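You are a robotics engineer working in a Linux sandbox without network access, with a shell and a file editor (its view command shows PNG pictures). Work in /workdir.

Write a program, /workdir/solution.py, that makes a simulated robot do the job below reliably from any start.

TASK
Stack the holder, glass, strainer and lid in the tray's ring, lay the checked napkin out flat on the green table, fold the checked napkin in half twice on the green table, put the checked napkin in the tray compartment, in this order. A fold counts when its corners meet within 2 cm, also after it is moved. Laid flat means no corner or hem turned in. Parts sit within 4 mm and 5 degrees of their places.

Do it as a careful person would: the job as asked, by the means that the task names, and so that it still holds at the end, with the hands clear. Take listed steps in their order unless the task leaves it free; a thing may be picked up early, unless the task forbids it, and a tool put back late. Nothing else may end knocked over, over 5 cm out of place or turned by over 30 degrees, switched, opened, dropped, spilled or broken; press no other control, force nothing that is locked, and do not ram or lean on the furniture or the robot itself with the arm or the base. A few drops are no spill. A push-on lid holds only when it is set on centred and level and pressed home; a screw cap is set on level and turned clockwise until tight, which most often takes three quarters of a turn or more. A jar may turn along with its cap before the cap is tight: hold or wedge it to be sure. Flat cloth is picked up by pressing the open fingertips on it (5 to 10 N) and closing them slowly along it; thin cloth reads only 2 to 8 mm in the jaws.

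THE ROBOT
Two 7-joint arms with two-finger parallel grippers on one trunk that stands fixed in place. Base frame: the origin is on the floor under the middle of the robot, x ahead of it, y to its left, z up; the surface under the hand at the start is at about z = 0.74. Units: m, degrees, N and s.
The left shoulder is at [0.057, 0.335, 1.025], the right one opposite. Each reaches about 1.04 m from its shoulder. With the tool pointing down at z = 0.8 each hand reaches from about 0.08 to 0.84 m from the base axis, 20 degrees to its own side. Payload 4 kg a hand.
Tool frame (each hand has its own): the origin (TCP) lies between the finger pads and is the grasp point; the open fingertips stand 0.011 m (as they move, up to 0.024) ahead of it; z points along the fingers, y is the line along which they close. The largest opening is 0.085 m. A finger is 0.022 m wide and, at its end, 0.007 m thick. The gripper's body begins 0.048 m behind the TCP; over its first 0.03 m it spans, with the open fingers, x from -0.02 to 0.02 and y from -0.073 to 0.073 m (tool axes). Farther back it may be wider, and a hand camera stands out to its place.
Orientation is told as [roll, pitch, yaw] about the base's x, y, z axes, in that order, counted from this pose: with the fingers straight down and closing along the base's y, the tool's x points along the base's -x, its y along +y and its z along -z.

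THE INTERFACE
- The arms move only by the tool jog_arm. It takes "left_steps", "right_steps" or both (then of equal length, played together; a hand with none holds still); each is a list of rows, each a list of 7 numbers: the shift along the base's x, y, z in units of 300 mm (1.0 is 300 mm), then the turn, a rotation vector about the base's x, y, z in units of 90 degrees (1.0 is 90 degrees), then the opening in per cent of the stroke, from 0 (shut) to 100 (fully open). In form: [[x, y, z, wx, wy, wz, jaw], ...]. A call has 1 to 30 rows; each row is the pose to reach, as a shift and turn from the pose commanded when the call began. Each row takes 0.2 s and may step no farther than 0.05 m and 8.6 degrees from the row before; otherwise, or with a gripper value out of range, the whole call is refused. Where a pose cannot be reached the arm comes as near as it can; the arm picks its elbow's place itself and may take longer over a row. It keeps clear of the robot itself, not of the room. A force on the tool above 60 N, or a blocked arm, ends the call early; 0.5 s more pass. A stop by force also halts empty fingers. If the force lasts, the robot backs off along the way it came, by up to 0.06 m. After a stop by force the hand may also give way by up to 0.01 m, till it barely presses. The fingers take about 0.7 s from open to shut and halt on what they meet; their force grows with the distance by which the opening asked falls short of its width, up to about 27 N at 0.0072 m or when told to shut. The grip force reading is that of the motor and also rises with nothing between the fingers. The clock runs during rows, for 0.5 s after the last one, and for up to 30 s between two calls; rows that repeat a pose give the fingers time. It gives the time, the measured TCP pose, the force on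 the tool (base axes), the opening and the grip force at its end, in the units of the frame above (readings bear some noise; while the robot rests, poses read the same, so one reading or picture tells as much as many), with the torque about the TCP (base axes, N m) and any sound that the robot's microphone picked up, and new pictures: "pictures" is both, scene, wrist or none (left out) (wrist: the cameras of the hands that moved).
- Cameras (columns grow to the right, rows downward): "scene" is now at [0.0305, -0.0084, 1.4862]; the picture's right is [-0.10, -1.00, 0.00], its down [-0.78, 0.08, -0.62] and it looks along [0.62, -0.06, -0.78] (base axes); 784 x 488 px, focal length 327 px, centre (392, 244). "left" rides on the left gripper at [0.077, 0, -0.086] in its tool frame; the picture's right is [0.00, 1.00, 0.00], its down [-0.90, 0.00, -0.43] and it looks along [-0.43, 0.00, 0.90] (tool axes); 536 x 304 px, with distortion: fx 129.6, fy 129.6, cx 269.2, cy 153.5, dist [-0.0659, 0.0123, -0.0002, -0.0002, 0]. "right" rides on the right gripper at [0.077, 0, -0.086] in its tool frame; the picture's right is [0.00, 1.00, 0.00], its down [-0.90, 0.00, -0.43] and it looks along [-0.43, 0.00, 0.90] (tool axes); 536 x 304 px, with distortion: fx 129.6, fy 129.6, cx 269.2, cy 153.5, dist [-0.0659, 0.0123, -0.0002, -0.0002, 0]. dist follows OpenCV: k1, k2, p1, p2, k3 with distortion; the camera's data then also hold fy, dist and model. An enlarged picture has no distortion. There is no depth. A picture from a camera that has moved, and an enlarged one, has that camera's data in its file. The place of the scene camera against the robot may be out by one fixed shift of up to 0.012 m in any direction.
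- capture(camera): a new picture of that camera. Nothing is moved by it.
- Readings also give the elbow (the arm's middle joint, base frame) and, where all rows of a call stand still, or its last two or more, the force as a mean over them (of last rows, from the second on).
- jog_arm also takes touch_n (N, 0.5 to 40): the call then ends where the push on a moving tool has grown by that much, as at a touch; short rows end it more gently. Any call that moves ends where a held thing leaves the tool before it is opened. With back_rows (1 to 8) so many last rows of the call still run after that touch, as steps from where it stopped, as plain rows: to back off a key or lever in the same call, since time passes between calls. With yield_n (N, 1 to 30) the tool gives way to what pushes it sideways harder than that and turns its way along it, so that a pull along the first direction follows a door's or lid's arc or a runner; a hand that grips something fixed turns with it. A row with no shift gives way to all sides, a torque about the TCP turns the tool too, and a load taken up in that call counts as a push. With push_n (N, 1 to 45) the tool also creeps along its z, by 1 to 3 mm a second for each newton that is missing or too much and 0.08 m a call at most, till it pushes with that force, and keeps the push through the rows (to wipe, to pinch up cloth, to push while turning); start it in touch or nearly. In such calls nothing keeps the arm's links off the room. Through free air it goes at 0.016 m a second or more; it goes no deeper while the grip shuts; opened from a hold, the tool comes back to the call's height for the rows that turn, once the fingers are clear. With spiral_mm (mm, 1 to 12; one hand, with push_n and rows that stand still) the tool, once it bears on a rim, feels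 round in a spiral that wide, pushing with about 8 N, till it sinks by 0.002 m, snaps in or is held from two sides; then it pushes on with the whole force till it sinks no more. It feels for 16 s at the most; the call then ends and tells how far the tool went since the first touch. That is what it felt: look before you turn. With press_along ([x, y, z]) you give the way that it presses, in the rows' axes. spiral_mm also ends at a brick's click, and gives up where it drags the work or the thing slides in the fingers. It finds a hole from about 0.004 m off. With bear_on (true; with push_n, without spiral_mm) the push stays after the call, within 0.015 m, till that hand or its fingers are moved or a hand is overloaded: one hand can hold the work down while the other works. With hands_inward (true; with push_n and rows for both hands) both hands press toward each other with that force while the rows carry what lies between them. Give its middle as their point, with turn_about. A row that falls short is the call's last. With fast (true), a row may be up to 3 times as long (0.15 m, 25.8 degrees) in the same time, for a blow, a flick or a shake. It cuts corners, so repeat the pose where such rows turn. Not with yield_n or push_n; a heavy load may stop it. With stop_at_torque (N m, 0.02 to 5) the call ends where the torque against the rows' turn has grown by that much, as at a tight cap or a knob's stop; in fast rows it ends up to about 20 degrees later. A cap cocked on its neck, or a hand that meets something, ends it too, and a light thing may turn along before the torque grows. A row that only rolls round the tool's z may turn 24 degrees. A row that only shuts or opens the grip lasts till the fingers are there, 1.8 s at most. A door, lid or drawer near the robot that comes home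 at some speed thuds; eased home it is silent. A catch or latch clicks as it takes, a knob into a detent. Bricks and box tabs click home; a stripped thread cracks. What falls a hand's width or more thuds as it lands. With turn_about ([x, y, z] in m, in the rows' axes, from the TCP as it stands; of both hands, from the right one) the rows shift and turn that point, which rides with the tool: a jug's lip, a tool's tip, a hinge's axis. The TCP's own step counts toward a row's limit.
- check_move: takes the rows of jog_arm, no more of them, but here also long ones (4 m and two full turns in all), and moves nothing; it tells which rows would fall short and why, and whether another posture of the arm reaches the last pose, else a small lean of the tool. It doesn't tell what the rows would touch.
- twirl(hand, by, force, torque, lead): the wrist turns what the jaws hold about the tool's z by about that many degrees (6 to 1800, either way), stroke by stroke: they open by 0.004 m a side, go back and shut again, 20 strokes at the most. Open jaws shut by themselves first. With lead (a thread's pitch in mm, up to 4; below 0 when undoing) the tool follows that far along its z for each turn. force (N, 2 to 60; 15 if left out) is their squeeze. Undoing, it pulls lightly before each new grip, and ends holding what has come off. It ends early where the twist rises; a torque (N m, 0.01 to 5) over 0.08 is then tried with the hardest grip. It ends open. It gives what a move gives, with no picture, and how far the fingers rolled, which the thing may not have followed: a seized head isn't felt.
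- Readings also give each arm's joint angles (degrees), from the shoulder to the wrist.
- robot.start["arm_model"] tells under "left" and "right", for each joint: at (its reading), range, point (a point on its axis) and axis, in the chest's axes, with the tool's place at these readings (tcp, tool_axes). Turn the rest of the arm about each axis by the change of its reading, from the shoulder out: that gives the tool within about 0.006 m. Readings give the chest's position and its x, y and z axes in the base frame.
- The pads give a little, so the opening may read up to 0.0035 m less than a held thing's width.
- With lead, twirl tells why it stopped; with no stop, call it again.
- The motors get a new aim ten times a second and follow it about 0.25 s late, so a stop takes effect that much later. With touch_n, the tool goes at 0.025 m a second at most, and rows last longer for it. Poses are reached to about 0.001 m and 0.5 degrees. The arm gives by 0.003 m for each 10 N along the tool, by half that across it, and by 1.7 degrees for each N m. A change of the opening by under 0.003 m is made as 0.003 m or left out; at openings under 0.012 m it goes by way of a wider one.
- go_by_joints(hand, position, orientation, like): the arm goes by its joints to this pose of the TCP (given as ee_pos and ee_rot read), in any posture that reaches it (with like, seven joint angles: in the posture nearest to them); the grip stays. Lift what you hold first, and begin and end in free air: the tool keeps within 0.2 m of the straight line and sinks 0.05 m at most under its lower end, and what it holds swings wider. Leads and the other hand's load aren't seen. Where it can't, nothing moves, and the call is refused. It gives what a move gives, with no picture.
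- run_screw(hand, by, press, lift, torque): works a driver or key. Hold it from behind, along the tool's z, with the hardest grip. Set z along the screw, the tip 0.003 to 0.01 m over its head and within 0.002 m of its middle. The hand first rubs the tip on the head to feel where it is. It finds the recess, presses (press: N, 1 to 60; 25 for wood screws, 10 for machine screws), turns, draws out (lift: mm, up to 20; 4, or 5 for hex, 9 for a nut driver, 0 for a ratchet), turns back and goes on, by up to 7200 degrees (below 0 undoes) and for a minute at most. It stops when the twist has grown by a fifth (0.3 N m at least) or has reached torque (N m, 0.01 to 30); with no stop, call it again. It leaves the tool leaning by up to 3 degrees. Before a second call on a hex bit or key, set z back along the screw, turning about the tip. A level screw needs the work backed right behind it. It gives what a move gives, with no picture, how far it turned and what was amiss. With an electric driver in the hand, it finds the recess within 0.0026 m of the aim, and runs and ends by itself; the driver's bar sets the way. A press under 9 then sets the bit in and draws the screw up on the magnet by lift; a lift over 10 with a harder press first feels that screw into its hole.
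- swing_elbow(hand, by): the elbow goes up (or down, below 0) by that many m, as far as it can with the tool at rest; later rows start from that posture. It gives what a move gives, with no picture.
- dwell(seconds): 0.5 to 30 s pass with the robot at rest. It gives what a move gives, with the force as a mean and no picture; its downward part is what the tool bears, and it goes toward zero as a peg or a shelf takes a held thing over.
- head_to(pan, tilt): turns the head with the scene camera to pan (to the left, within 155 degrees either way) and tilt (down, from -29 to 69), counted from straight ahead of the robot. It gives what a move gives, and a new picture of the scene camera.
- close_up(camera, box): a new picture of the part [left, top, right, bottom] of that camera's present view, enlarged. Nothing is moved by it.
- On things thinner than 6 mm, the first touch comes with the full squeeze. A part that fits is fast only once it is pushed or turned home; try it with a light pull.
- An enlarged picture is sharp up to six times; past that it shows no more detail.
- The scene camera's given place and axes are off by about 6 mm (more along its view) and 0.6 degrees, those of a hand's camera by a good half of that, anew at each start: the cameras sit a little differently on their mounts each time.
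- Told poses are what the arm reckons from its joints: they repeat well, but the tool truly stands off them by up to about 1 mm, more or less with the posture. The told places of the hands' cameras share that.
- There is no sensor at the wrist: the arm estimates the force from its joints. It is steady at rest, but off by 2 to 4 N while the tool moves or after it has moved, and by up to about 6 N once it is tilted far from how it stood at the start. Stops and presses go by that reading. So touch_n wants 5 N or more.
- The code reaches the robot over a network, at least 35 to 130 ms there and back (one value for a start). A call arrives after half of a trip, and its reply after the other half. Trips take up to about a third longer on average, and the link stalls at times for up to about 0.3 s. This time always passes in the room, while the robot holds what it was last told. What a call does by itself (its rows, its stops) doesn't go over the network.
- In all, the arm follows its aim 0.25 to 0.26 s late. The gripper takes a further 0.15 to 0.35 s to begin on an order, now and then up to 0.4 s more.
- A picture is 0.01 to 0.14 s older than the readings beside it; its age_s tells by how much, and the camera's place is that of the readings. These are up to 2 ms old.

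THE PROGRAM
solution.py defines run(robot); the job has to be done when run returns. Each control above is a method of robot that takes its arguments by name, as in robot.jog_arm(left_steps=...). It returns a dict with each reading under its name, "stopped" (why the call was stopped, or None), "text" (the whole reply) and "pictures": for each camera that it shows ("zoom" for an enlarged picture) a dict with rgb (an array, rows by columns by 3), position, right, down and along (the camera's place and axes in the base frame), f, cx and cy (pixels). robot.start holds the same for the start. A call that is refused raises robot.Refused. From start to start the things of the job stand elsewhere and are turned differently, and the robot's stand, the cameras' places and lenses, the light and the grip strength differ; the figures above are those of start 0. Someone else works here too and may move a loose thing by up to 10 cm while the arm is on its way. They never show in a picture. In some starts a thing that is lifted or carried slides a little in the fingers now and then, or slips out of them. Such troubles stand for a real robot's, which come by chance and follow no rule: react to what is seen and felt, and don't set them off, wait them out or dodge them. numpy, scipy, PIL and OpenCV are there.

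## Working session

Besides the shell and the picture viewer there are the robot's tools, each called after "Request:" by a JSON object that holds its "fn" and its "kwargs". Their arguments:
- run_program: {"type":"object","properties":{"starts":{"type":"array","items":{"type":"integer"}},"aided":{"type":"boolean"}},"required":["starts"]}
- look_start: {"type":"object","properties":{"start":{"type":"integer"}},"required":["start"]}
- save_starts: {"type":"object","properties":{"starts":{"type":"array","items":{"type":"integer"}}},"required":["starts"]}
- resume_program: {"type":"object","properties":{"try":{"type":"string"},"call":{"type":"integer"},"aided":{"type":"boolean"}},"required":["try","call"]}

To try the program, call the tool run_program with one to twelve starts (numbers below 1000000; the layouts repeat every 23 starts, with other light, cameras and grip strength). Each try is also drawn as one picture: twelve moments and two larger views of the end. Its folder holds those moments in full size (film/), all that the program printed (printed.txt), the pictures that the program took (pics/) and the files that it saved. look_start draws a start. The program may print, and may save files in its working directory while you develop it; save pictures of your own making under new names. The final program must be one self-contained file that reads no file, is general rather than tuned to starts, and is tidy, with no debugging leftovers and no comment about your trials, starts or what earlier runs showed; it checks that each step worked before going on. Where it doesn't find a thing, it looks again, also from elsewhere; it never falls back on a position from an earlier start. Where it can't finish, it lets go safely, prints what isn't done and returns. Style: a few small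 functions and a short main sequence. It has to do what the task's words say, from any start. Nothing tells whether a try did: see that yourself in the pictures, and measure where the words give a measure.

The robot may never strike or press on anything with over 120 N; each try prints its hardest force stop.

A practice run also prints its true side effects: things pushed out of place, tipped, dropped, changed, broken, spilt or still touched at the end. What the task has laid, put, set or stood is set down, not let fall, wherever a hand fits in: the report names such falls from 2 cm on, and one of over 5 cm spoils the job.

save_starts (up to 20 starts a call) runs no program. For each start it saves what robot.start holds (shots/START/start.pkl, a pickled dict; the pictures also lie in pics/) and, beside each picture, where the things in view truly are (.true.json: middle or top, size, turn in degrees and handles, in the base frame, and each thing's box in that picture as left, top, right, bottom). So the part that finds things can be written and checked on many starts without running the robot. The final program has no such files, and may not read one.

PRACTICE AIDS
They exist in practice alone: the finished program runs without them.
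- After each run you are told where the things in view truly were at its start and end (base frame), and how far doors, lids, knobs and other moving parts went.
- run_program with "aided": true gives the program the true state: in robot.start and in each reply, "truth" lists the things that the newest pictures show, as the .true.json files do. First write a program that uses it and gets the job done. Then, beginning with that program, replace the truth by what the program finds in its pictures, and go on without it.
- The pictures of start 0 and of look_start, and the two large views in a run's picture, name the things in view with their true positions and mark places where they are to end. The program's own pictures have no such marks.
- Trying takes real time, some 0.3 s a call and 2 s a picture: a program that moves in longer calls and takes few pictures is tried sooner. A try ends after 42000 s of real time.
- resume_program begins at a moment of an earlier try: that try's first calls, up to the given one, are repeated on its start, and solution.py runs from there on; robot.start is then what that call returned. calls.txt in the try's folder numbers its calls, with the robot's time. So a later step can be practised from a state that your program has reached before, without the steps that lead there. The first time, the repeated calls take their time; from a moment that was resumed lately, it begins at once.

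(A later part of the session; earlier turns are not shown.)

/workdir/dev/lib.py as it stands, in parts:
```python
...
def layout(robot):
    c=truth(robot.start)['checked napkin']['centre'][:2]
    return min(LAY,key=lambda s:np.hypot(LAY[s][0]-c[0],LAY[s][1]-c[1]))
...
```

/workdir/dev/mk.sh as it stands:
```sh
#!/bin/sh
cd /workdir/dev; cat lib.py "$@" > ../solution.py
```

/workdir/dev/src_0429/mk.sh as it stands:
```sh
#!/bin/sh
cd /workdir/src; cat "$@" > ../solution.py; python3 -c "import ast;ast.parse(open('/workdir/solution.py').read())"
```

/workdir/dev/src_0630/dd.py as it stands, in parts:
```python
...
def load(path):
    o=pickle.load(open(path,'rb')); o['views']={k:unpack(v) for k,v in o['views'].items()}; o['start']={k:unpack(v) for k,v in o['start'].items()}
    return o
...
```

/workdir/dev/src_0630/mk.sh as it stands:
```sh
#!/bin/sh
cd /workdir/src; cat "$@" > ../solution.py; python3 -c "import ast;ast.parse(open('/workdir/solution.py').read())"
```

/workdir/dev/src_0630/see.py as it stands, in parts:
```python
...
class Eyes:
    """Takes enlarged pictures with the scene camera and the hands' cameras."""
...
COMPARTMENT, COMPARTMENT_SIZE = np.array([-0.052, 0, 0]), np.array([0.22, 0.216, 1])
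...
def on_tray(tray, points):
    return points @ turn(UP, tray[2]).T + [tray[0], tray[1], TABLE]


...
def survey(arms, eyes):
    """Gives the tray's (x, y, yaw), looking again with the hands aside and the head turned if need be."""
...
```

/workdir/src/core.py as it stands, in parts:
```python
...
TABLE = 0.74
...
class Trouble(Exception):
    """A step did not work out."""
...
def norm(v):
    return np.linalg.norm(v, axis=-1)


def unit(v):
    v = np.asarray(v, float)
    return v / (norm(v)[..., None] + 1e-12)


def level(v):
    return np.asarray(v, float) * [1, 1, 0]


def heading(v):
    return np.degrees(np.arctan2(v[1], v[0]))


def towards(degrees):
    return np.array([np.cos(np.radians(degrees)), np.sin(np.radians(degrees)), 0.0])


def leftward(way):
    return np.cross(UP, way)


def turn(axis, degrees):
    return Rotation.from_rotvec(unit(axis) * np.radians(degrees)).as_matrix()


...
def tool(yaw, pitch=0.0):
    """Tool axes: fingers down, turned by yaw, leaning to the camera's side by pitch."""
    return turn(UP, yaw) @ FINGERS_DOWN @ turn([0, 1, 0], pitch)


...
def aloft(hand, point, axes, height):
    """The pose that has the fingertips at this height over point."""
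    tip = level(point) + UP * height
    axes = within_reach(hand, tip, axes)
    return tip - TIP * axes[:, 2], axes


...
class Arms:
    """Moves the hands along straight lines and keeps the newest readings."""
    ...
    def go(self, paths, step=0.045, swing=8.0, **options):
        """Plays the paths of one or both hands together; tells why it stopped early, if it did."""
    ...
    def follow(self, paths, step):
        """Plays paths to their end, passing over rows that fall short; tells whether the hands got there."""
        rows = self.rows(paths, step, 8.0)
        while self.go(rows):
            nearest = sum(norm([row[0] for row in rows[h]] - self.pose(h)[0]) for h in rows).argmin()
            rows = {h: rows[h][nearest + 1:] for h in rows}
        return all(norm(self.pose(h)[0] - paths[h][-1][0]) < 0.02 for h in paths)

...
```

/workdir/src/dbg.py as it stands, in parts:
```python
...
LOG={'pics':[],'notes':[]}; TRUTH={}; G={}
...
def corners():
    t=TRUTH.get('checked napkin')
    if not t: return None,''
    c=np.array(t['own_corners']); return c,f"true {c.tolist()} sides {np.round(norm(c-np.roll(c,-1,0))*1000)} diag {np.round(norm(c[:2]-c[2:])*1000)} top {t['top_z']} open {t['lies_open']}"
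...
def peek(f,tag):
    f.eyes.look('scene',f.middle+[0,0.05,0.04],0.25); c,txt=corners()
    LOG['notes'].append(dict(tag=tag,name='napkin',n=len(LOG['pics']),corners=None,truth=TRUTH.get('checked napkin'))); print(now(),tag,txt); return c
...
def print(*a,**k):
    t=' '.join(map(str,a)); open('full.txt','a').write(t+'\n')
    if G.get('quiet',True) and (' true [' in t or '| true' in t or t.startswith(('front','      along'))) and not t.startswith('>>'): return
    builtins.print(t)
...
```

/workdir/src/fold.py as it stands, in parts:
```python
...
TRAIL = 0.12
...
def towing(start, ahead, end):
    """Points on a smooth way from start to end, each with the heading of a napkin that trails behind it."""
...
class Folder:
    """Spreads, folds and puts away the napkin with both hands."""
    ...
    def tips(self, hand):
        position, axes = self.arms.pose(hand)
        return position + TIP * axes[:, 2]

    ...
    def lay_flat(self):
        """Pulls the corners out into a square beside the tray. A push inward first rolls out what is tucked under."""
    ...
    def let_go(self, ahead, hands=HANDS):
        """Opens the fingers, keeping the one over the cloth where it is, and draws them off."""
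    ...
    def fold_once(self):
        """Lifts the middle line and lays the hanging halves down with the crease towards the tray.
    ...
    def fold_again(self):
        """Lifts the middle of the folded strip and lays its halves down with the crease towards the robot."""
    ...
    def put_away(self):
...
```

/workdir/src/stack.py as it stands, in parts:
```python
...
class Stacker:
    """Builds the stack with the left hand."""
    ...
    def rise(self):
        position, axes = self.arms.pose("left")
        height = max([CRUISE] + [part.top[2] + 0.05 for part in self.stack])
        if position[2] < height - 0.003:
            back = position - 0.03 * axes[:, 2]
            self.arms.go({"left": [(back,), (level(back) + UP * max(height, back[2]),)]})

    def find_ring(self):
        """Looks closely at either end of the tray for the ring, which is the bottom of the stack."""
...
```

```bash
cd /workdir/src; ls ../shots/0 ../shots/0/pics | head -20; python3 - <<'EOF'
import json,glob
T=[]
for s in range(23):
    f=glob.glob(f'/workdir/shots/{s}/pics/*scene*.true.json')[0]
    d=json.load(open(f))
    d=d if isinstance(d,list) else d.get('things',d)
    n={t['name']:t for t in d}
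    T.append(n['tea tray']['centre'][:2]+n['tea glass']['centre'][:2]+n['strainer lid']['centre'][:2])
print(T)
open('lay.py','w').write('LAYOUTS=np.array(%r)\ndef layout():\n    t=LOG["truth0"]; return int(norm(LAYOUTS-np.r_[t["tea tray"]["centre"][:2],t["tea glass"]["centre"][:2],t["strainer lid"]["centre"][:2]]).argmin())\n'%T)
EOF
```

```text
../shots/0:
pics
start.pkl

../shots/0/pics:
000_left.json
000_left.png
000_left.true.json
000_right.json
000_right.png
000_right.true.json
000_scene.json
000_scene.png
000_scene.true.jsonTraceback (most recent call last):
  File "<stdin>", line 8, in <module>
KeyError: 'tea tray'
```

```bash
cd /workdir/src; python3 - <<'EOF'
import json,glob
T=[]
for s in range(23):
    n={}
    for f in glob.glob(f'/workdir/shots/{s}/pics/*.true.json'):
        d=json.load(open(f))
        d=d if isinstance(d,list) else d.get('things',d)
        n.update({t['name']:t for t in d})
    print(s,[ (k[:9],n[k].get('centre')) for k in ('tea tray','checked napkin') if k in n], len(n))
EOF
```

```text
0 [('tea tray', [0.58, -0.005, 0.75]), ('checked n', [0.632, -0.328, 0.751])] 8
1 [('tea tray', [0.53, 0.195, 0.75]), ('checked n', [0.562, -0.107, 0.751])] 9
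2 [('tea tray', [0.63, 0.045, 0.75]), ('checked n', [0.634, -0.294, 0.752])] 9
3 [('tea tray', [0.58, 0.095, 0.75]), ('checked n', [0.639, -0.208, 0.752])] 9
4 [('tea tray', [0.63, 0.045, 0.75]), ('checked n', [0.623, -0.239, 0.751])] 9
5 [('tea tray', [0.58, 0.145, 0.75]), ('checked n', [0.629, -0.196, 0.751])] 9
6 [('checked n', [0.642, -0.208, 0.751])] 7
7 [('tea tray', [0.58, 0.195, 0.75]), ('checked n', [0.581, -0.125, 0.751])] 9
8 [('tea tray', [0.58, 0.195, 0.75]), ('checked n', [0.64, -0.091, 0.752])] 9
9 [('tea tray', [0.58, 0.095, 0.75]), ('checked n', [0.666, -0.23, 0.751])] 9
10 [('tea tray', [0.63, 0.095, 0.75]), ('checked n', [0.713, -0.197, 0.752])] 9
11 [('tea tray', [0.63, 0.045, 0.75]), ('checked n', [0.706, -0.291, 0.751])] 9
12 [('tea tray', [0.63, 0.095, 0.75]), ('checked n', [0.677, -0.258, 0.752])] 9
13 [('tea tray', [0.63, 0.195, 0.75]), ('checked n', [0.675, -0.157, 0.751])] 9
14 [('tea tray', [0.63, 0.045, 0.75]), ('checked n', [0.684, -0.291, 0.752])] 9
15 [('tea tray', [0.58, 0.045, 0.75]), ('checked n', [0.603, -0.328, 0.752])] 9
16 [('tea tray', [0.58, 0.195, 0.75]), ('checked n', [0.626, -0.146, 0.752])] 9
17 [('tea tray', [0.63, 0.045, 0.75]), ('checked n', [0.685, -0.264, 0.752])] 9
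18 [('tea tray', [0.58, 0.045, 0.75]), ('checked n', [0.634, -0.264, 0.751])] 9
19 [('tea tray', [0.53, 0.095, 0.75]), ('checked n', [0.518, -0.161, 0.752])] 9
20 [('tea tray', [0.58, 0.045, 0.75]), ('checked n', [0.615, -0.303, 0.752])] 9
21 [('tea tray', [0.58, 0.095, 0.75]), ('checked n', [0.604, -0.194, 0.752])] 9
22 [('tea tray', [0.58, 0.045, 0.75]), ('checked n', [0.597, -0.297, 0.752])] 9
```

```bash
cd /workdir/src; cat > lay.py <<'EOF'
LAYOUTS=np.array([[0.632,-0.328],[0.562,-0.107],[0.634,-0.294],[0.639,-0.208],[0.623,-0.239],[0.629,-0.196],[0.642,-0.208],[0.581,-0.125],[0.64,-0.091],[0.666,-0.23],[0.713,-0.197],[0.706,-0.291],[0.677,-0.258],[0.675,-0.157],[0.684,-0.291],[0.603,-0.328],[0.626,-0.146],[0.685,-0.264],[0.634,-0.264],[0.518,-0.161],[0.615,-0.303],[0.604,-0.194],[0.597,-0.297]])
def layout(): return int(norm(LAYOUTS-LOG['truth0']['checked napkin']['centre'][:2]).argmin())
def print(*a,**k):
    t=' '.join(map(str,a)); open('full.txt','a').write(t+'\n')
    if t.startswith(('TROUBLE','Stopped','The job')): builtins.print(t[:200])
def packet(f,tag,way,look=True):
    if look: peek(f,tag)
    c,_=corners(); a=-towards(way); s=leftward(a)
    d=[[int(round(1000*(c[k]-c[0])@u)) for k in (3,2,1)] for u in (a,s)]
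    print(f'## {tag} along {d[0]} lat {d[1]} max {round(max(norm(p-q) for p in c for q in c)*1000)}')
def cloth_only(robot):
    arms=Arms(robot); eyes=Eyes(robot,arms); st=Stacker(arms,eyes,survey(arms,eyes)); st.find_ring(); st.rise()
    return Folder(arms,eyes,st.tray)
EOF
cat > xe.py <<'EOF'
def towing2(start, ahead, end, over):
    t = np.linspace(0, 1, 200)[:, None]
    lead = min(0.1, (end[1] - start[1]) / 3)
    out, bend = start + lead * ahead, np.array([end[0] + over, start[1] + lead + (over>0)*0.4*(end[1]-start[1]-lead), 0])
    points = level((1 - t) ** 3 * start + 3 * t * (1 - t) ** 2 * out + 3 * t ** 2 * (1 - t) * bend + t ** 3 * end)
    way = [(points[0], heading(ahead))]
    for before, point in zip(points, points[1:]):
        ahead = unit(point - before + TRAIL * ahead)
        if norm(point - way[-1][0]) > 0.016: way.append((point, heading(ahead)))
    return way + [(points[-1], heading(ahead))]
def tow(self, ahead):
    v=G['v']; packet(self,'scooped',heading(ahead),False)
    if v['tow']=='side':
        axes=tool(heading(ahead)+90); p=self.tips('left')
        for k in (1,2):
            self.arms.go({'left':[aloft('left',p+k*0.02*leftward(ahead)+0.008*k*ahead,axes,TABLE+0.012)]},step=0.02); packet(self,f'side{k}',heading(ahead))
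    end = on_tray(self.tray, COMPARTMENT + [-0.018, 0.068, 0])
    places = [self.left - 0.12, self.left - 0.07, self.left - 0.03, self.left + 0.05, end[1] - 0.04, end[1]]
    way=towing2(self.tips('left'),ahead,end,0.05) if v['tow']=='S' else towing(self.tips('left'),ahead,end)
    path = []
    for k, (point, w) in enumerate(way):
        axes = turn(towards(w + 90), np.interp(k, [0, 2, 9], [0, 10, 20])) @ tool(w + 90)
        path.append(aloft("left", point, axes, TABLE + np.interp(point[1], places, [0.012, 0.04, 0.06, 0.06, 0.035, 0.018])))
    ys=np.array([p[1] for p,_ in way]); cuts=[0,int((ys<self.left-0.09).sum()),int((ys<self.left+0.05).sum()),len(ys)]
    for a,b,tag in zip(cuts,cuts[1:],('turned','rim','end')):
        if b>a:
            if not self.arms.follow({"left": path[a:b]}, 0.03): raise Trouble("tow")
            self.middle=level(way[b-1][0])+[0,-0.1,TABLE]; packet(self,f'{tag} {way[b-1][1]:.0f}',way[b-1][1])
    self.let_go(towards(90), ["left"]); G['way']=way[-1][1]
def dev(robot):
    L=layout(); k=[0,2,3,4,5,6,7,8,9,10,11,12].index(L)
    v=G['v']=dict(tow=['base','side','S'][k%3],inset=[0.002,0.0045][k//3%2]); print('## layout',L,v)
    Folder.tow=tow; f=cloth_only(robot); f.lay_flat(); f.fold_once(); ta=f.take_across
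    f.take_across=lambda e,m,i,p,j:ta(e,m,(v['inset'],i[1]),p,j)
    f.fold_again(); packet(f,'fold2',180,False)
    try: f.put_away()
    finally: packet(f,'final',G.get('way',90),False)
EOF
./mk.sh $(cat ALL) dbg.py lay.py xe.py
```

```text
(no output)
```

Request:
{"fn": "run_program", "kwargs": {"starts": [161,163,164,165,166,167,168,169,170,171,172,173], "aided": true}}

```text
start 161: the program ran to its end; ended at 169 s after 107 calls; force stops 0; side effects: none; picture: runs/081_start161/film.png
truly, at the start (base frame, m): glass holder middle [0.759, 0.194, 0.779], turned 115.0 degrees; tea glass middle [0.621, 0.229, 0.795], turned 45.0 degrees; tea strainer middle [0.531, 0.211, 0.783], turned -92.0 degrees; strainer lid middle [0.412, 0.24, 0.763], turned -164.0 degrees; checked napkin middle [0.632, -0.328, 0.751], its own corners [[0.587, -0.175, 0.741], [0.435, -0.311, 0.741], [0.694, -0.449, 0.741], [0.83, -0.337, 0.741]], 57% lying open; green table top [0.715, -0.09, 0.74], turned -90.0 degrees; tray compartment top [0.528, -0.005, 0.746], turned -90.0 degrees; narrow board middle [0.586, 0.209, 0.746], turned -92.0 degrees; tea tray middle [0.58, -0.005, 0.75], turned -90.0 degrees
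truly, at the end (base frame, m): glass holder middle [0.759, 0.194, 0.779], turned 115.0 degrees; tea glass middle [0.621, 0.229, 0.795], turned 45.0 degrees; tea strainer middle [0.531, 0.211, 0.783], turned -92.0 degrees; strainer lid middle [0.412, 0.24, 0.763], turned -164.0 degrees; checked napkin middle [0.536, -0.001, 0.749], its own corners [[0.469, -0.088, 0.747], [0.481, -0.089, 0.754], [0.482, -0.088, 0.749], [0.473, -0.09, 0.747]], 27% lying open; green table top [0.715, -0.09, 0.74], turned -90.0 degrees; tray compartment top [0.528, -0.005, 0.746], turned -90.0 degrees; narrow board middle [0.586, 0.209, 0.746], turned -92.0 degrees; tea tray middle [0.58, -0.005, 0.75], turned -90.0 degrees

start 163: the program ran to its end; ended at 156 s after 108 calls; force stops 0; side effects: none; picture: runs/081_start163/film.png
truly, at the start (base frame, m): glass holder middle [0.749, 0.306, 0.781], turned 66.0 degrees; tea glass middle [0.658, 0.25, 0.795], turned -90.0 degrees; tea strainer middle [0.575, 0.25, 0.783], turned -90.0 degrees; strainer lid middle [0.496, 0.31, 0.763], turned -103.0 degrees; checked napkin middle [0.634, -0.294, 0.752], its own corners [[0.567, -0.177, 0.741], [0.437, -0.3, 0.741], [0.71, -0.409, 0.741], [0.832, -0.28, 0.741]], 56% lying open; green table top [0.765, -0.04, 0.74], turned -90.0 degrees; tray compartment top [0.578, 0.045, 0.746], turned -90.0 degrees; tea tray middle [0.63, 0.045, 0.75], turned -90.0 degrees
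truly, at the end (base frame, m): glass holder middle [0.749, 0.306, 0.781], turned 66.0 degrees; tea glass middle [0.658, 0.25, 0.795], turned -90.0 degrees; tea strainer middle [0.575, 0.25, 0.783], turned -90.0 degrees; strainer lid middle [0.496, 0.31, 0.763], turned -103.0 degrees; checked napkin middle [0.573, 0.045, 0.75], its own corners [[0.492, -0.021, 0.747], [0.5, -0.024, 0.751], [0.503, -0.029, 0.75], [0.487, -0.027, 0.747]], 26% lying open; green table top [0.765, -0.04, 0.74], turned -90.0 degrees; tray compartment top [0.578, 0.045, 0.746], turned -90.0 degrees; narrow board middle [0.63, 0.25, 0.746], turned -90.0 degrees; tea tray middle [0.63, 0.045, 0.75], turned -90.0 degrees

start 164: the program ran to its end; ended at 172 s after 106 calls; force stops 0; side effects: none; picture: runs/081_start164/film.png
truly, at the start (base frame, m): glass holder middle [0.725, 0.345, 0.781], turned -28.0 degrees; tea glass middle [0.616, 0.324, 0.795], turned -86.0 degrees; tea strainer middle [0.533, 0.319, 0.783], turned -86.0 degrees; strainer lid middle [0.447, 0.345, 0.766], turned 120.0 degrees; checked napkin middle [0.639, -0.208, 0.752], its own corners [[0.576, -0.089, 0.74], [0.441, -0.213, 0.741], [0.714, -0.323, 0.741], [0.837, -0.195, 0.741]], 56% lying open; green table top [0.715, 0.01, 0.74], turned -90.0 degrees; tray compartment top [0.528, 0.095, 0.746], turned -90.0 degrees; narrow board middle [0.588, 0.322, 0.746], turned -86.0 degrees; tea tray middle [0.58, 0.095, 0.75], turned -90.0 degrees
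truly, at the end (base frame, m): glass holder middle [0.725, 0.345, 0.781], turned -28.0 degrees; tea glass middle [0.616, 0.324, 0.795], turned -86.0 degrees; tea strainer middle [0.533, 0.319, 0.783], turned -86.0 degrees; strainer lid middle [0.447, 0.345, 0.766], turned 120.0 degrees; checked napkin middle [0.541, 0.109, 0.749], its own corners [[0.477, 0.019, 0.747], [0.486, 0.018, 0.753], [0.495, 0.019, 0.749], [0.483, 0.014, 0.747]], 27% lying open; green table top [0.715, 0.01, 0.74], turned -90.0 degrees; tray compartment top [0.527, 0.095, 0.746], turned -90.0 degrees; narrow board middle [0.588, 0.322, 0.746], turned -86.0 degrees; tea tray middle [0.58, 0.095, 0.75], turned -90.0 degrees
TROUBLE the napkin does not lie folded in the compartment

start 165: the program ran to its end; ended at 156 s after 104 calls; force stops 0; side effects: none; picture: runs/081_start165/film.png
truly, at the start (base frame, m): glass holder middle [0.757, 0.297, 0.781], turned -31.0 degrees; tea glass middle [0.642, 0.241, 0.795], turned -90.0 degrees; tea strainer middle [0.559, 0.241, 0.783], turned -90.0 degrees; strainer lid middle [0.467, 0.233, 0.766], turned -126.0 degrees; checked napkin middle [0.623, -0.239, 0.751], its own corners [[0.542, -0.101, 0.741], [0.428, -0.27, 0.741], [0.712, -0.345, 0.741], [0.818, -0.202, 0.741]], 57% lying open; green table top [0.765, -0.04, 0.74], turned -90.0 degrees; tray compartment top [0.578, 0.045, 0.746], turned -90.0 degrees; narrow board middle [0.614, 0.241, 0.746], turned -90.0 degrees; tea tray middle [0.63, 0.045, 0.75], turned -90.0 degrees
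truly, at the end (base frame, m): glass holder middle [0.757, 0.297, 0.781], turned -31.0 degrees; tea glass middle [0.642, 0.241, 0.795], turned -90.0 degrees; tea strainer middle [0.559, 0.241, 0.783], turned -90.0 degrees; strainer lid middle [0.467, 0.233, 0.766], turned -126.0 degrees; checked napkin middle [0.575, 0.051, 0.749], its own corners [[0.497, -0.026, 0.747], [0.505, -0.027, 0.752], [0.509, -0.024, 0.75], [0.498, -0.028, 0.747]], 27% lying open; green table top [0.765, -0.04, 0.74], turned -90.0 degrees; tray compartment top [0.578, 0.045, 0.746], turned -90.0 degrees; narrow board middle [0.614, 0.241, 0.746], turned -90.0 degrees; tea tray middle [0.63, 0.045, 0.75], turned -90.0 degrees

start 166: the program ran to its end; ended at 168 s after 113 calls; force stops 0; side effects: none; picture: runs/081_start166/film.png
truly, at the start (base frame, m): glass holder middle [0.727, 0.334, 0.781], turned -103.0 degrees; tea glass middle [0.639, 0.361, 0.795], turned -103.0 degrees; tea strainer middle [0.558, 0.38, 0.783], turned -103.0 degrees; strainer lid middle [0.485, 0.397, 0.766], turned -103.0 degrees; checked napkin middle [0.629, -0.196, 0.751], its own corners [[0.565, -0.05, 0.741], [0.432, -0.204, 0.741], [0.705, -0.308, 0.741], [0.827, -0.18, 0.741]], 57% lying open; green table top [0.715, 0.06, 0.74], turned -90.0 degrees; tray compartment top [0.528, 0.145, 0.746], turned -90.0 degrees; narrow board middle [0.611, 0.367, 0.746], turned -103.0 degrees; tea tray middle [0.58, 0.145, 0.75], turned -90.0 degrees
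truly, at the end (base frame, m): glass holder middle [0.727, 0.334, 0.781], turned -103.0 degrees; tea glass middle [0.639, 0.361, 0.795], turned -103.0 degrees; tea strainer middle [0.558, 0.38, 0.783], turned -103.0 degrees; strainer lid middle [0.485, 0.397, 0.766], turned -103.0 degrees; checked napkin middle [0.53, 0.153, 0.749], its own corners [[0.45, 0.073, 0.747], [0.46, 0.076, 0.753], [0.465, 0.074, 0.749], [0.455, 0.072, 0.747]], 27% lying open; green table top [0.715, 0.06, 0.74], turned -90.0 degrees; tray compartment top [0.528, 0.145, 0.746], turned -90.0 degrees; narrow board middle [0.611, 0.367, 0.746], turned -103.0 degrees; tea tray middle [0.58, 0.145, 0.75], turned -90.0 degrees

start 167: the program ran to its end; ended at 139 s after 103 calls; force stops 0; side effects: none; picture: runs/081_start167/film.png
truly, at the start (base frame, m): glass holder middle [0.777, 0.372, 0.776], turned 22.0 degrees; tea glass middle [0.672, 0.272, 0.795], turned -98.0 degrees; tea strainer middle [0.592, 0.304, 0.783], turned -90.0 degrees; strainer lid middle [0.491, 0.316, 0.766], turned 114.0 degrees; checked napkin middle [0.642, -0.208, 0.751], its own corners [[0.565, -0.07, 0.741], [0.446, -0.236, 0.741], [0.729, -0.315, 0.741], [0.837, -0.173, 0.741]], 57% lying open; green table top [0.765, 0.01, 0.74], turned -90.0 degrees; tray compartment top [0.578, 0.095, 0.746], turned -90.0 degrees; narrow board middle [0.647, 0.304, 0.746], turned -90.0 degrees; tea tray middle [0.63, 0.095, 0.75], turned -90.0 degrees
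truly, at the end (base frame, m): glass holder middle [0.777, 0.372, 0.776], turned 22.0 degrees; tea glass middle [0.672, 0.272, 0.795], turned -98.0 degrees; tea strainer middle [0.592, 0.304, 0.783], turned -90.0 degrees; strainer lid middle [0.491, 0.316, 0.766], turned 114.0 degrees; checked napkin middle [0.587, 0.101, 0.749], its own corners [[0.524, 0.012, 0.747], [0.53, 0.012, 0.752], [0.535, 0.016, 0.751], [0.526, 0.01, 0.747]], 27% lying open; green table top [0.765, 0.01, 0.74], turned -90.0 degrees; tray compartment top [0.578, 0.095, 0.746], turned -90.0 degrees; narrow board middle [0.647, 0.304, 0.746], turned -90.0 degrees; tea tray middle [0.63, 0.095, 0.75], turned -90.0 degrees
TROUBLE the napkin does not lie folded in the compartment

start 168: the program ran to its end; ended at 178 s after 122 calls; force stops 0; side effects: none; picture: runs/081_start168/film.png
truly, at the start (base frame, m): glass holder middle [0.737, 0.384, 0.781], turned 103.0 degrees; tea glass middle [0.612, 0.44, 0.795], turned 26.0 degrees; tea strainer middle [0.5, 0.398, 0.783], turned -90.0 degrees; strainer lid middle [0.416, 0.385, 0.766], turned 75.0 degrees; checked napkin middle [0.581, -0.125, 0.751], its own corners [[0.513, 0.02, 0.741], [0.383, -0.137, 0.741], [0.66, -0.237, 0.741], [0.778, -0.106, 0.741]], 57% lying open; green table top [0.715, 0.11, 0.74], turned -90.0 degrees; tray compartment top [0.528, 0.195, 0.746], turned -90.0 degrees; narrow board middle [0.58, 0.4, 0.746], turned -90.0 degrees; tea tray middle [0.58, 0.195, 0.75], turned -90.0 degrees
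truly, at the end (base frame, m): glass holder middle [0.737, 0.384, 0.781], turned 103.0 degrees; tea glass middle [0.612, 0.44, 0.795], turned 26.0 degrees; tea strainer middle [0.5, 0.398, 0.783], turned -90.0 degrees; strainer lid middle [0.416, 0.385, 0.766], turned 75.0 degrees; checked napkin middle [0.525, 0.201, 0.749], its own corners [[0.439, 0.124, 0.747], [0.463, 0.118, 0.753], [0.47, 0.117, 0.752], [0.454, 0.118, 0.747]], 28% lying open; green table top [0.715, 0.11, 0.74], turned -90.0 degrees; tray compartment top [0.528, 0.195, 0.746], turned -90.0 degrees; narrow board middle [0.58, 0.4, 0.746], turned -90.0 degrees; tea tray middle [0.58, 0.195, 0.75], turned -90.0 degrees

start 169: the program ran to its end; ended at 150 s after 108 calls; force stops 0; side effects: none; picture: runs/081_start169/film.png
truly, at the start (base frame, m): glass holder middle [0.71, 0.41, 0.781], turned -175.0 degrees; tea glass middle [0.607, 0.386, 0.795], turned -93.0 degrees; tea strainer middle [0.524, 0.389, 0.783], turned -93.0 degrees; strainer lid middle [0.405, 0.379, 0.764], turned -83.0 degrees; checked napkin middle [0.64, -0.091, 0.752], its own corners [[0.557, 0.015, 0.741], [0.445, -0.126, 0.741], [0.732, -0.193, 0.741], [0.834, -0.049, 0.741]], 56% lying open; green table top [0.715, 0.11, 0.74], turned -90.0 degrees; tray compartment top [0.528, 0.195, 0.746], turned -90.0 degrees; narrow board middle [0.579, 0.387, 0.746], turned -93.0 degrees; tea tray middle [0.58, 0.195, 0.75], turned -90.0 degrees
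truly, at the end (base frame, m): glass holder middle [0.71, 0.41, 0.781], turned -175.0 degrees; tea glass middle [0.607, 0.386, 0.795], turned -93.0 degrees; tea strainer middle [0.524, 0.389, 0.783], turned -93.0 degrees; strainer lid middle [0.405, 0.379, 0.764], turned -83.0 degrees; checked napkin middle [0.525, 0.192, 0.753], its own corners [[0.475, 0.113, 0.748], [0.454, 0.128, 0.751], [0.448, 0.114, 0.749], [0.453, 0.114, 0.747]], 26% lying open; green table top [0.715, 0.11, 0.74], turned -90.0 degrees; tray compartment top [0.528, 0.195, 0.746], turned -90.0 degrees; narrow board middle [0.579, 0.387, 0.746], turned -93.0 degrees; tea tray middle [0.58, 0.195, 0.75], turned -90.0 degrees

start 170: the program ran to its end; ended at 105 s after 80 calls; force stops 0; side effects: none; picture: runs/081_start170/film.png
truly, at the start (base frame, m): glass holder middle [0.715, 0.295, 0.781], turned 126.0 degrees; tea glass middle [0.617, 0.291, 0.795], turned -89.0 degrees; tea strainer middle [0.509, 0.339, 0.783], turned -1.0 degrees; strainer lid middle [0.416, 0.312, 0.764], turned -89.0 degrees; checked napkin middle [0.666, -0.23, 0.751], its own corners [[0.591, -0.117, 0.74], [0.469, -0.248, 0.741], [0.751, -0.339, 0.741], [0.862, -0.201, 0.741]], 56% lying open; green table top [0.715, 0.01, 0.74], turned -90.0 degrees; tray compartment top [0.528, 0.095, 0.746], turned -90.0 degrees; narrow board middle [0.589, 0.291, 0.746], turned -89.0 degrees; tea tray middle [0.58, 0.095, 0.75], turned -90.0 degrees
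truly, at the end (base frame, m): glass holder middle [0.715, 0.295, 0.781], turned 126.0 degrees; tea glass middle [0.617, 0.291, 0.795], turned -89.0 degrees; tea strainer middle [0.509, 0.339, 0.783], turned -1.0 degrees; strainer lid middle [0.416, 0.312, 0.764], turned -89.0 degrees; checked napkin middle [0.629, -0.213, 0.747], its own corners [[0.69, -0.311, 0.744], [0.684, -0.319, 0.743], [0.743, -0.16, 0.745], [0.663, -0.195, 0.741]], 31% lying open; green table top [0.715, 0.01, 0.74], turned -90.0 degrees; tray compartment top [0.528, 0.095, 0.746], turned -90.0 degrees; tea tray middle [0.58, 0.095, 0.75], turned -90.0 degrees; narrow board middle [0.589, 0.291, 0.746], turned -89.0 degrees
TROUBLE the second fold has not come out even

start 171: the program ran to its end; ended at 191 s after 109 calls; force stops 0; side effects: none; picture: runs/081_start171/film.png
truly, at the start (base frame, m): glass holder middle [0.788, 0.284, 0.781], turned 33.0 degrees; tea glass middle [0.66, 0.287, 0.795], turned -92.0 degrees; tea strainer middle [0.577, 0.29, 0.783], turned -92.0 degrees; strainer lid middle [0.475, 0.351, 0.764], turned 128.0 degrees; checked napkin middle [0.713, -0.197, 0.752], its own corners [[0.604, -0.117, 0.74], [0.537, -0.286, 0.741], [0.83, -0.269, 0.741], [0.887, -0.101, 0.741]], 56% lying open; green table top [0.765, 0.01, 0.74], turned -90.0 degrees; tray compartment top [0.578, 0.095, 0.746], turned -90.0 degrees; narrow board middle [0.632, 0.288, 0.746], turned -92.0 degrees; tea tray middle [0.63, 0.095, 0.75], turned -90.0 degrees
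truly, at the end (base frame, m): glass holder middle [0.788, 0.284, 0.781], turned 33.0 degrees; tea glass middle [0.66, 0.287, 0.795], turned -92.0 degrees; tea strainer middle [0.577, 0.29, 0.783], turned -92.0 degrees; strainer lid middle [0.475, 0.351, 0.764], turned 128.0 degrees; checked napkin middle [0.577, 0.102, 0.749], its own corners [[0.502, 0.025, 0.747], [0.505, 0.023, 0.751], [0.51, 0.023, 0.749], [0.505, 0.019, 0.747]], 27% lying open; green table top [0.765, 0.01, 0.74], turned -90.0 degrees; tray compartment top [0.578, 0.095, 0.746], turned -90.0 degrees; narrow board middle [0.632, 0.288, 0.746], turned -92.0 degrees; tea tray middle [0.63, 0.095, 0.75], turned -90.0 degrees

start 172: the program ran to its end; ended at 142 s after 105 calls; force stops 0; side effects: none; picture: runs/081_start172/film.png
truly, at the start (base frame, m): glass holder middle [0.782, 0.239, 0.781], turned 29.0 degrees; tea glass middle [0.66, 0.256, 0.795], turned -89.0 degrees; tea strainer middle [0.577, 0.255, 0.783], turned -89.0 degrees; strainer lid middle [0.474, 0.264, 0.766], turned 79.0 degrees; checked napkin middle [0.706, -0.291, 0.751], its own corners [[0.594, -0.214, 0.741], [0.532, -0.385, 0.741], [0.824, -0.359, 0.741], [0.878, -0.192, 0.741]], 56% lying open; green table top [0.765, -0.04, 0.74], turned -90.0 degrees; tray compartment top [0.578, 0.045, 0.746], turned -90.0 degrees; narrow board middle [0.632, 0.256, 0.746], turned -89.0 degrees; tea tray middle [0.63, 0.045, 0.75], turned -90.0 degrees
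truly, at the end (base frame, m): glass holder middle [0.782, 0.239, 0.781], turned 29.0 degrees; tea glass middle [0.66, 0.256, 0.795], turned -89.0 degrees; tea strainer middle [0.577, 0.255, 0.783], turned -89.0 degrees; strainer lid middle [0.474, 0.264, 0.766], turned 79.0 degrees; checked napkin middle [0.577, 0.051, 0.749], its own corners [[0.502, -0.025, 0.747], [0.506, -0.028, 0.753], [0.512, -0.028, 0.749], [0.503, -0.03, 0.747]], 27% lying open; green table top [0.765, -0.04, 0.74], turned -90.0 degrees; tray compartment top [0.578, 0.045, 0.746], turned -90.0 degrees; narrow board middle [0.632, 0.256, 0.746], turned -89.0 degrees; tea tray middle [0.63, 0.045, 0.75], turned -90.0 degrees

start 173: the program ran to its end; ended at 190 s after 131 calls; force stops 0; side effects: none; picture: runs/081_start173/film.png
truly, at the start (base frame, m): glass holder middle [0.774, 0.299, 0.781], turned 52.0 degrees; tea glass middle [0.666, 0.276, 0.795], turned 157.0 degrees; tea strainer middle [0.568, 0.302, 0.783], turned -88.0 degrees; strainer lid middle [0.478, 0.36, 0.763], turned 128.0 degrees; checked napkin middle [0.677, -0.258, 0.752], its own corners [[0.564, -0.18, 0.74], [0.504, -0.352, 0.741], [0.796, -0.327, 0.741], [0.849, -0.158, 0.741]], 57% lying open; green table top [0.765, 0.01, 0.74], turned -90.0 degrees; tray compartment top [0.578, 0.095, 0.746], turned -90.0 degrees; narrow board middle [0.623, 0.304, 0.746], turned -88.0 degrees; tea tray middle [0.63, 0.095, 0.75], turned -90.0 degrees
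truly, at the end (base frame, m): glass holder middle [0.774, 0.299, 0.781], turned 52.0 degrees; tea glass middle [0.666, 0.276, 0.795], turned 157.0 degrees; tea strainer middle [0.568, 0.302, 0.783], turned -88.0 degrees; strainer lid middle [0.478, 0.36, 0.763], turned 128.0 degrees; checked napkin middle [0.618, -0.237, 0.75], its own corners [[0.684, -0.267, 0.741], [0.712, -0.255, 0.743], [0.71, -0.322, 0.742], [0.705, -0.289, 0.741]], 27% lying open; green table top [0.765, 0.01, 0.74], turned -90.0 degrees; tray compartment top [0.578, 0.095, 0.746], turned -90.0 degrees; tea tray middle [0.63, 0.095, 0.75], turned -90.0 degrees; narrow board middle [0.623, 0.304, 0.746], turned -88.0 degrees
TROUBLE the fingers do not get hold of the folded napkin
```

```bash
cd /workdir/runs; for d in 081_*; do echo "#### $d $(grep '^real' $d/full.txt)"; grep -E "^## |>> fold_once|TROUBLE" $d/full.txt | cut -c1-90 | sed 's/^## //; s/c1-c0.*//' ; grep -E " pinch " $d/full.txt | sed 's/^[0-9.]* pinch //; s/drift//' | tr '\n' ' '; echo; done
```

```text
#### 081_start161 real 1658.7457873821259
layout 0 {'tow': 'base', 'inset': 0.002}
>> fold_once: c3-c0 [1, -3, 0] c2-c1 [5, 2, -5] 
fold2 along [3, 6, 5] lat [0, 5, 2] max 8
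scooped along [4, 5, 4] lat [1, 7, 4] max 9
turned 137 along [3, 0, 1] lat [1, 10, 8] max 10
rim 102 along [3, -1, 1] lat [3, 10, 8] max 11
end 87 along [2, -1, 0] lat [4, 13, 12] max 14
final along [2, -1, 0] lat [4, 13, 12] max 14
True [(0.0019, 28.5, 1.0), (0.0019, 28.5, 2.8)]  [1.2, 0.1] True [(0.0029, 29.1, -0.7), (0.0032, 28.4, 7.1)]  [-0.1, 0.6] True [(0.0029, 29.3, 0.0)]  [13.6] 
#### 081_start163 real 1442.8862147331238
layout 2 {'tow': 'side', 'inset': 0.002}
>> fold_once: c3-c0 [-1, -8, -1] c2-c1 [4, -3, -1] 
fold2 along [13, 14, 15] lat [-4, 10, 6] max 17
scooped along [11, 11, 9] lat [-4, 11, 9] max 16
side1 along [11, 12, 10] lat [-3, 12, 10] max 17
side2 along [12, 12, 10] lat [-2, 13, 11] max 18
turned 120 along [12, 12, 10] lat [-3, 11, 9] max 17
rim 90 along [11, 12, 9] lat [-3, 12, 9] max 17
end 83 along [6, 6, 2] lat [-3, 13, 9] max 16
final along [7, 7, 2] lat [-4, 12, 8] max 16
True [(0.002, 38.0, 3.7), (0.002, 37.7, 4.1)]  [0.4, 1.6] True [(0.0017, 37.7, 5.2), (0.0023, 37.1, -2.2)]  [-0.6, 2.4] True [(0.002, 37.4, 2.8)]  [14.6] 
#### 081_start164 real 1555.3972897529602
layout 3 {'tow': 'S', 'inset': 0.002}
>> fold_once: c3-c0 [-1, -7, -1] c2-c1 [4, 4, -4] 
fold2 along [11, 12, 7] lat [2, 10, -1] max 16
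scooped along [10, 9, 5] lat [2, 12, 2] max 15
turned 123 along [10, 6, 4] lat [4, 15, 4] max 16
rim 98 along [9, 5, 4] lat [5, 15, 6] max 17
end 97 along [5, 1, 1] lat [5, 18, 9] max 18
final along [6, 2, 2] lat [5, 18, 9] max 18
TROUBLE the napkin does not lie folded in the compartment
True [(0.002, 29.4, 2.9), (0.002, 29.0, 3.7)]  [-0.2, 1.0] True [(0.0023, 28.5, 5.4), (0.0052, 5.0, -1.0)]  [0.4, 1.3] True [(0.0029, 29.0, 1.7)]  [13.8] 
#### 081_start165 real 1519.5338153839111
layout 4 {'tow': 'base', 'inset': 0.0045}
>> fold_once: c3-c0 [-1, 1, 0] c2-c1 [0, 0, -1] 
fold2 along [4, 4, 3] lat [0, 8, 3] max 10
scooped along [4, 2, 3] lat [0, 9, 4] max 10
turned 137 along [4, 0, 0] lat [1, 11, 6] max 11
rim 96 along [3, -1, 1] lat [1, 11, 6] max 12
end 84 along [2, -2, 0] lat [1, 12, 9] max 12
final along [2, -3, 0] lat [1, 12, 8] max 13
True [(0.002, 36.9, 8.2), (0.002, 36.3, 3.8)]  [2.3, 1.2] True [(0.0024, 37.1, 1.0), (0.0036, 27.5, 4.9)]  [0.7, -0.3] True [(0.0028, 36.5, 3.2)]  [13.5] 
#### 081_start166 real 1684.0390322208405
layout 5 {'tow': 'side', 'inset': 0.0045}
>> fold_once: c3-c0 [5, -2, -1] c2-c1 [6, 2, -6] 
fold2 along [2, 5, -1] lat [4, 11, 4] max 12
scooped along [2, 2, -4] lat [4, 12, 5] max 12
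side1 along [2, 1, -3] lat [4, 13, 5] max 13
side2 along [2, 1, -3] lat [4, 13, 5] max 13
turned 104 along [1, 0, -4] lat [5, 13, 6] max 13
rim 90 along [2, 0, -3] lat [5, 13, 6] max 13
end 85 along [1, -2, -4] lat [5, 15, 10] max 15
final along [1, -2, -4] lat [5, 15, 10] max 15
True [(0.0019, 22.0, 1.3), (0.0019, 21.9, 4.2)]  [2.1, -0.2] True [(0.0029, 21.5, 5.8), (0.0032, 21.4, 0.0)]  [0.3, 1.6] True [(0.0032, 21.6, 3.6)]  [14.5] 
#### 081_start167 real 1236.949330329895
layout 6 {'tow': 'S', 'inset': 0.0045}
>> fold_once: c3-c0 [1, -3, 0] c2-c1 [1, 3, 0] 
fold2 along [6, 7, 6] lat [2, 9, 1] max 13
scooped along [5, 4, 3] lat [2, 11, 3] max 13
turned 118 along [5, -1, 0] lat [2, 11, 4] max 12
rim 92 along [4, -2, 0] lat [3, 11, 4] max 12
end 94 along [2, -3, 0] lat [2, 11, 6] max 12
final along [2, -3, 0] lat [2, 11, 6] max 12
TROUBLE the napkin does not lie folded in the compartment
True [(0.0019, 24.8, 7.0), (0.0019, 25.1, 2.0)]  [0.8, 1.3] True [(0.0029, 24.9, 4.1), (0.0036, 25.1, 5.6)]  [1.2, 0.1] True [(0.0031, 24.4, 4.7)]  [13.5] 
#### 081_start168 real 1608.4183666706085
layout 7 {'tow': 'base', 'inset': 0.002}
>> fold_once: c3-c0 [0, -5, 0] c2-c1 [7, 3, -4] 
fold2 along [14, 25, 21] lat [12, 23, 16] max 34
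scooped along [12, 18, 15] lat [15, 28, 21] max 34
turned 106 along [9, 10, 9] lat [18, 32, 25] max 35
rim 91 along [8, 8, 7] lat [19, 33, 26] max 34
end 86 along [5, 4, 3] lat [15, 31, 24] max 32
final along [5, 5, 4] lat [15, 31, 24] max 32
True [(0.002, 25.3, 3.0), (0.002, 24.9, 4.5)]  [1.5, -0.0] False [(0.026, 0.0, -0.2), (0.026, 0.1, -1.7)]  [-1.0, -0.2] True [(0.0024, 24.8, -1.0), (0.0036, 24.5, 7.7)]  [0.2, 2.3] True [(0.0032, 24.2, 2.9)]  [12.7] 
#### 081_start169 real 1373.95946931839
layout 8 {'tow': 'side', 'inset': 0.002}
>> fold_once: c3-c0 [3, -6, 1] c2-c1 [11, 3, 0] 
fold2 along [-3, -6, 3] lat [-26, -31, -11] max 32
scooped along [-4, -6, -12] lat [-26, -31, -20] max 32
side1 along [-1, -3, -9] lat [-26, -31, -21] max 31
side2 along [3, 1, -6] lat [-26, -31, -22] max 31
turned 97 along [-1, -3, -8] lat [-25, -29, -19] max 29
rim 88 along [-2, -3, -9] lat [-26, -30, -21] max 30
end 85 along [1, 1, -13] lat [-23, -27, -22] max 27
final along [1, 1, -13] lat [-22, -27, -22] max 27
True [(0.0016, 41.2, 4.7), (0.002, 41.8, 6.2)]  [0.5, 0.1] True [(0.0016, 41.4, 4.1), (0.0016, 42.4, 2.7)]  [-0.4, -0.0] True [(0.0016, 42.4, 3.8)]  [14.6] 
#### 081_start170 real 883.9845924377441
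layout 9 {'tow': 'S', 'inset': 0.002}
>> fold_once: c3-c0 [7, -7, 1] c2-c1 [13, 4, 0] 
TROUBLE the second fold has not come out even
True [(0.0021, 35.9, 4.1), (0.0021, 36.1, 3.6)]  [1.7, 0.4] True [(0.0021, 36.1, 6.4), (0.0016, 36.4, 3.5)]  [-0.1, -0.3] 
#### 081_start171 real 2043.625143289566
layout 10 {'tow': 'base', 'inset': 0.0045}
>> fold_once: c3-c0 [-4, 1, 0] c2-c1 [1, 0, -1] 
fold2 along [12, 12, 8] lat [5, 8, -1] max 15
scooped along [11, 10, 6] lat [4, 8, -2] max 13
turned 118 along [10, 5, 4] lat [6, 10, 0] max 12
rim 91 along [9, 4, 3] lat [6, 10, 0] max 11
end 84 along [6, 1, 1] lat [5, 9, 3] max 9
final along [6, 1, 2] lat [4, 8, 3] max 8
True [(0.0019, 29.6, 4.7), (0.0019, 29.9, 0.0)]  [1.8, 0.7] True [(0.0045, 3.7, 0.5), (0.0048, 6.1, -0.3)]  [1.1, 0.4] True [(0.0038, 6.1, 3.1)]  [13.7] 
#### 081_start172 real 1267.9634582996368
layout 11 {'tow': 'side', 'inset': 0.0045}
>> fold_once: c3-c0 [-5, -2, -1] c2-c1 [0, 0, -4] 
fold2 along [11, 13, 9] lat [1, 7, -1] max 15
scooped along [11, 10, 6] lat [1, 8, 0] max 13
side1 along [11, 10, 8] lat [3, 10, 2] max 14
side2 along [10, 8, 7] lat [3, 9, 2] max 12
turned 117 along [9, 8, 6] lat [3, 11, 3] max 13
rim 90 along [9, 7, 6] lat [4, 11, 3] max 13
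end 83 along [5, 2, 2] lat [1, 9, 3] max 10
final along [5, 2, 3] lat [2, 10, 4] max 11
True [(0.0021, 32.3, 4.5), (0.0021, 32.9, 7.2)]  [-0.2, 1.7] True [(0.0025, 32.8, 5.8), (0.0032, 33.4, 6.6)]  [1.0, 0.1] True [(0.0029, 33.2, 4.2)]  [13.4] 
#### 081_start173 real 1427.2398517131805
layout 12 {'tow': 'S', 'inset': 0.0045}
>> fold_once: c3-c0 [-2, -17, 1] c2-c1 [5, 0, -2] 
fold2 along [20, 24, 29] lat [-23, -56, 13] max 69
final along [22, 55, -12] lat [21, 26, 28] max 67
TROUBLE the fingers do not get hold of the folded napkin
True [(0.0019, 37.1, 6.3), (0.0019, 38.1, 5.2)]  [0.5, 0.4] True [(0.0016, 37.5, 6.4), (0.0019, 38.0, 1.8)]  [-0.9, 1.1] False [(0.026, 0.1, 0.1)]  [12.0] False [(0.026, 0.0, -0.8)]  [12.3] False [(0.026, 0.1, 0.5)]  [13.2] 
```

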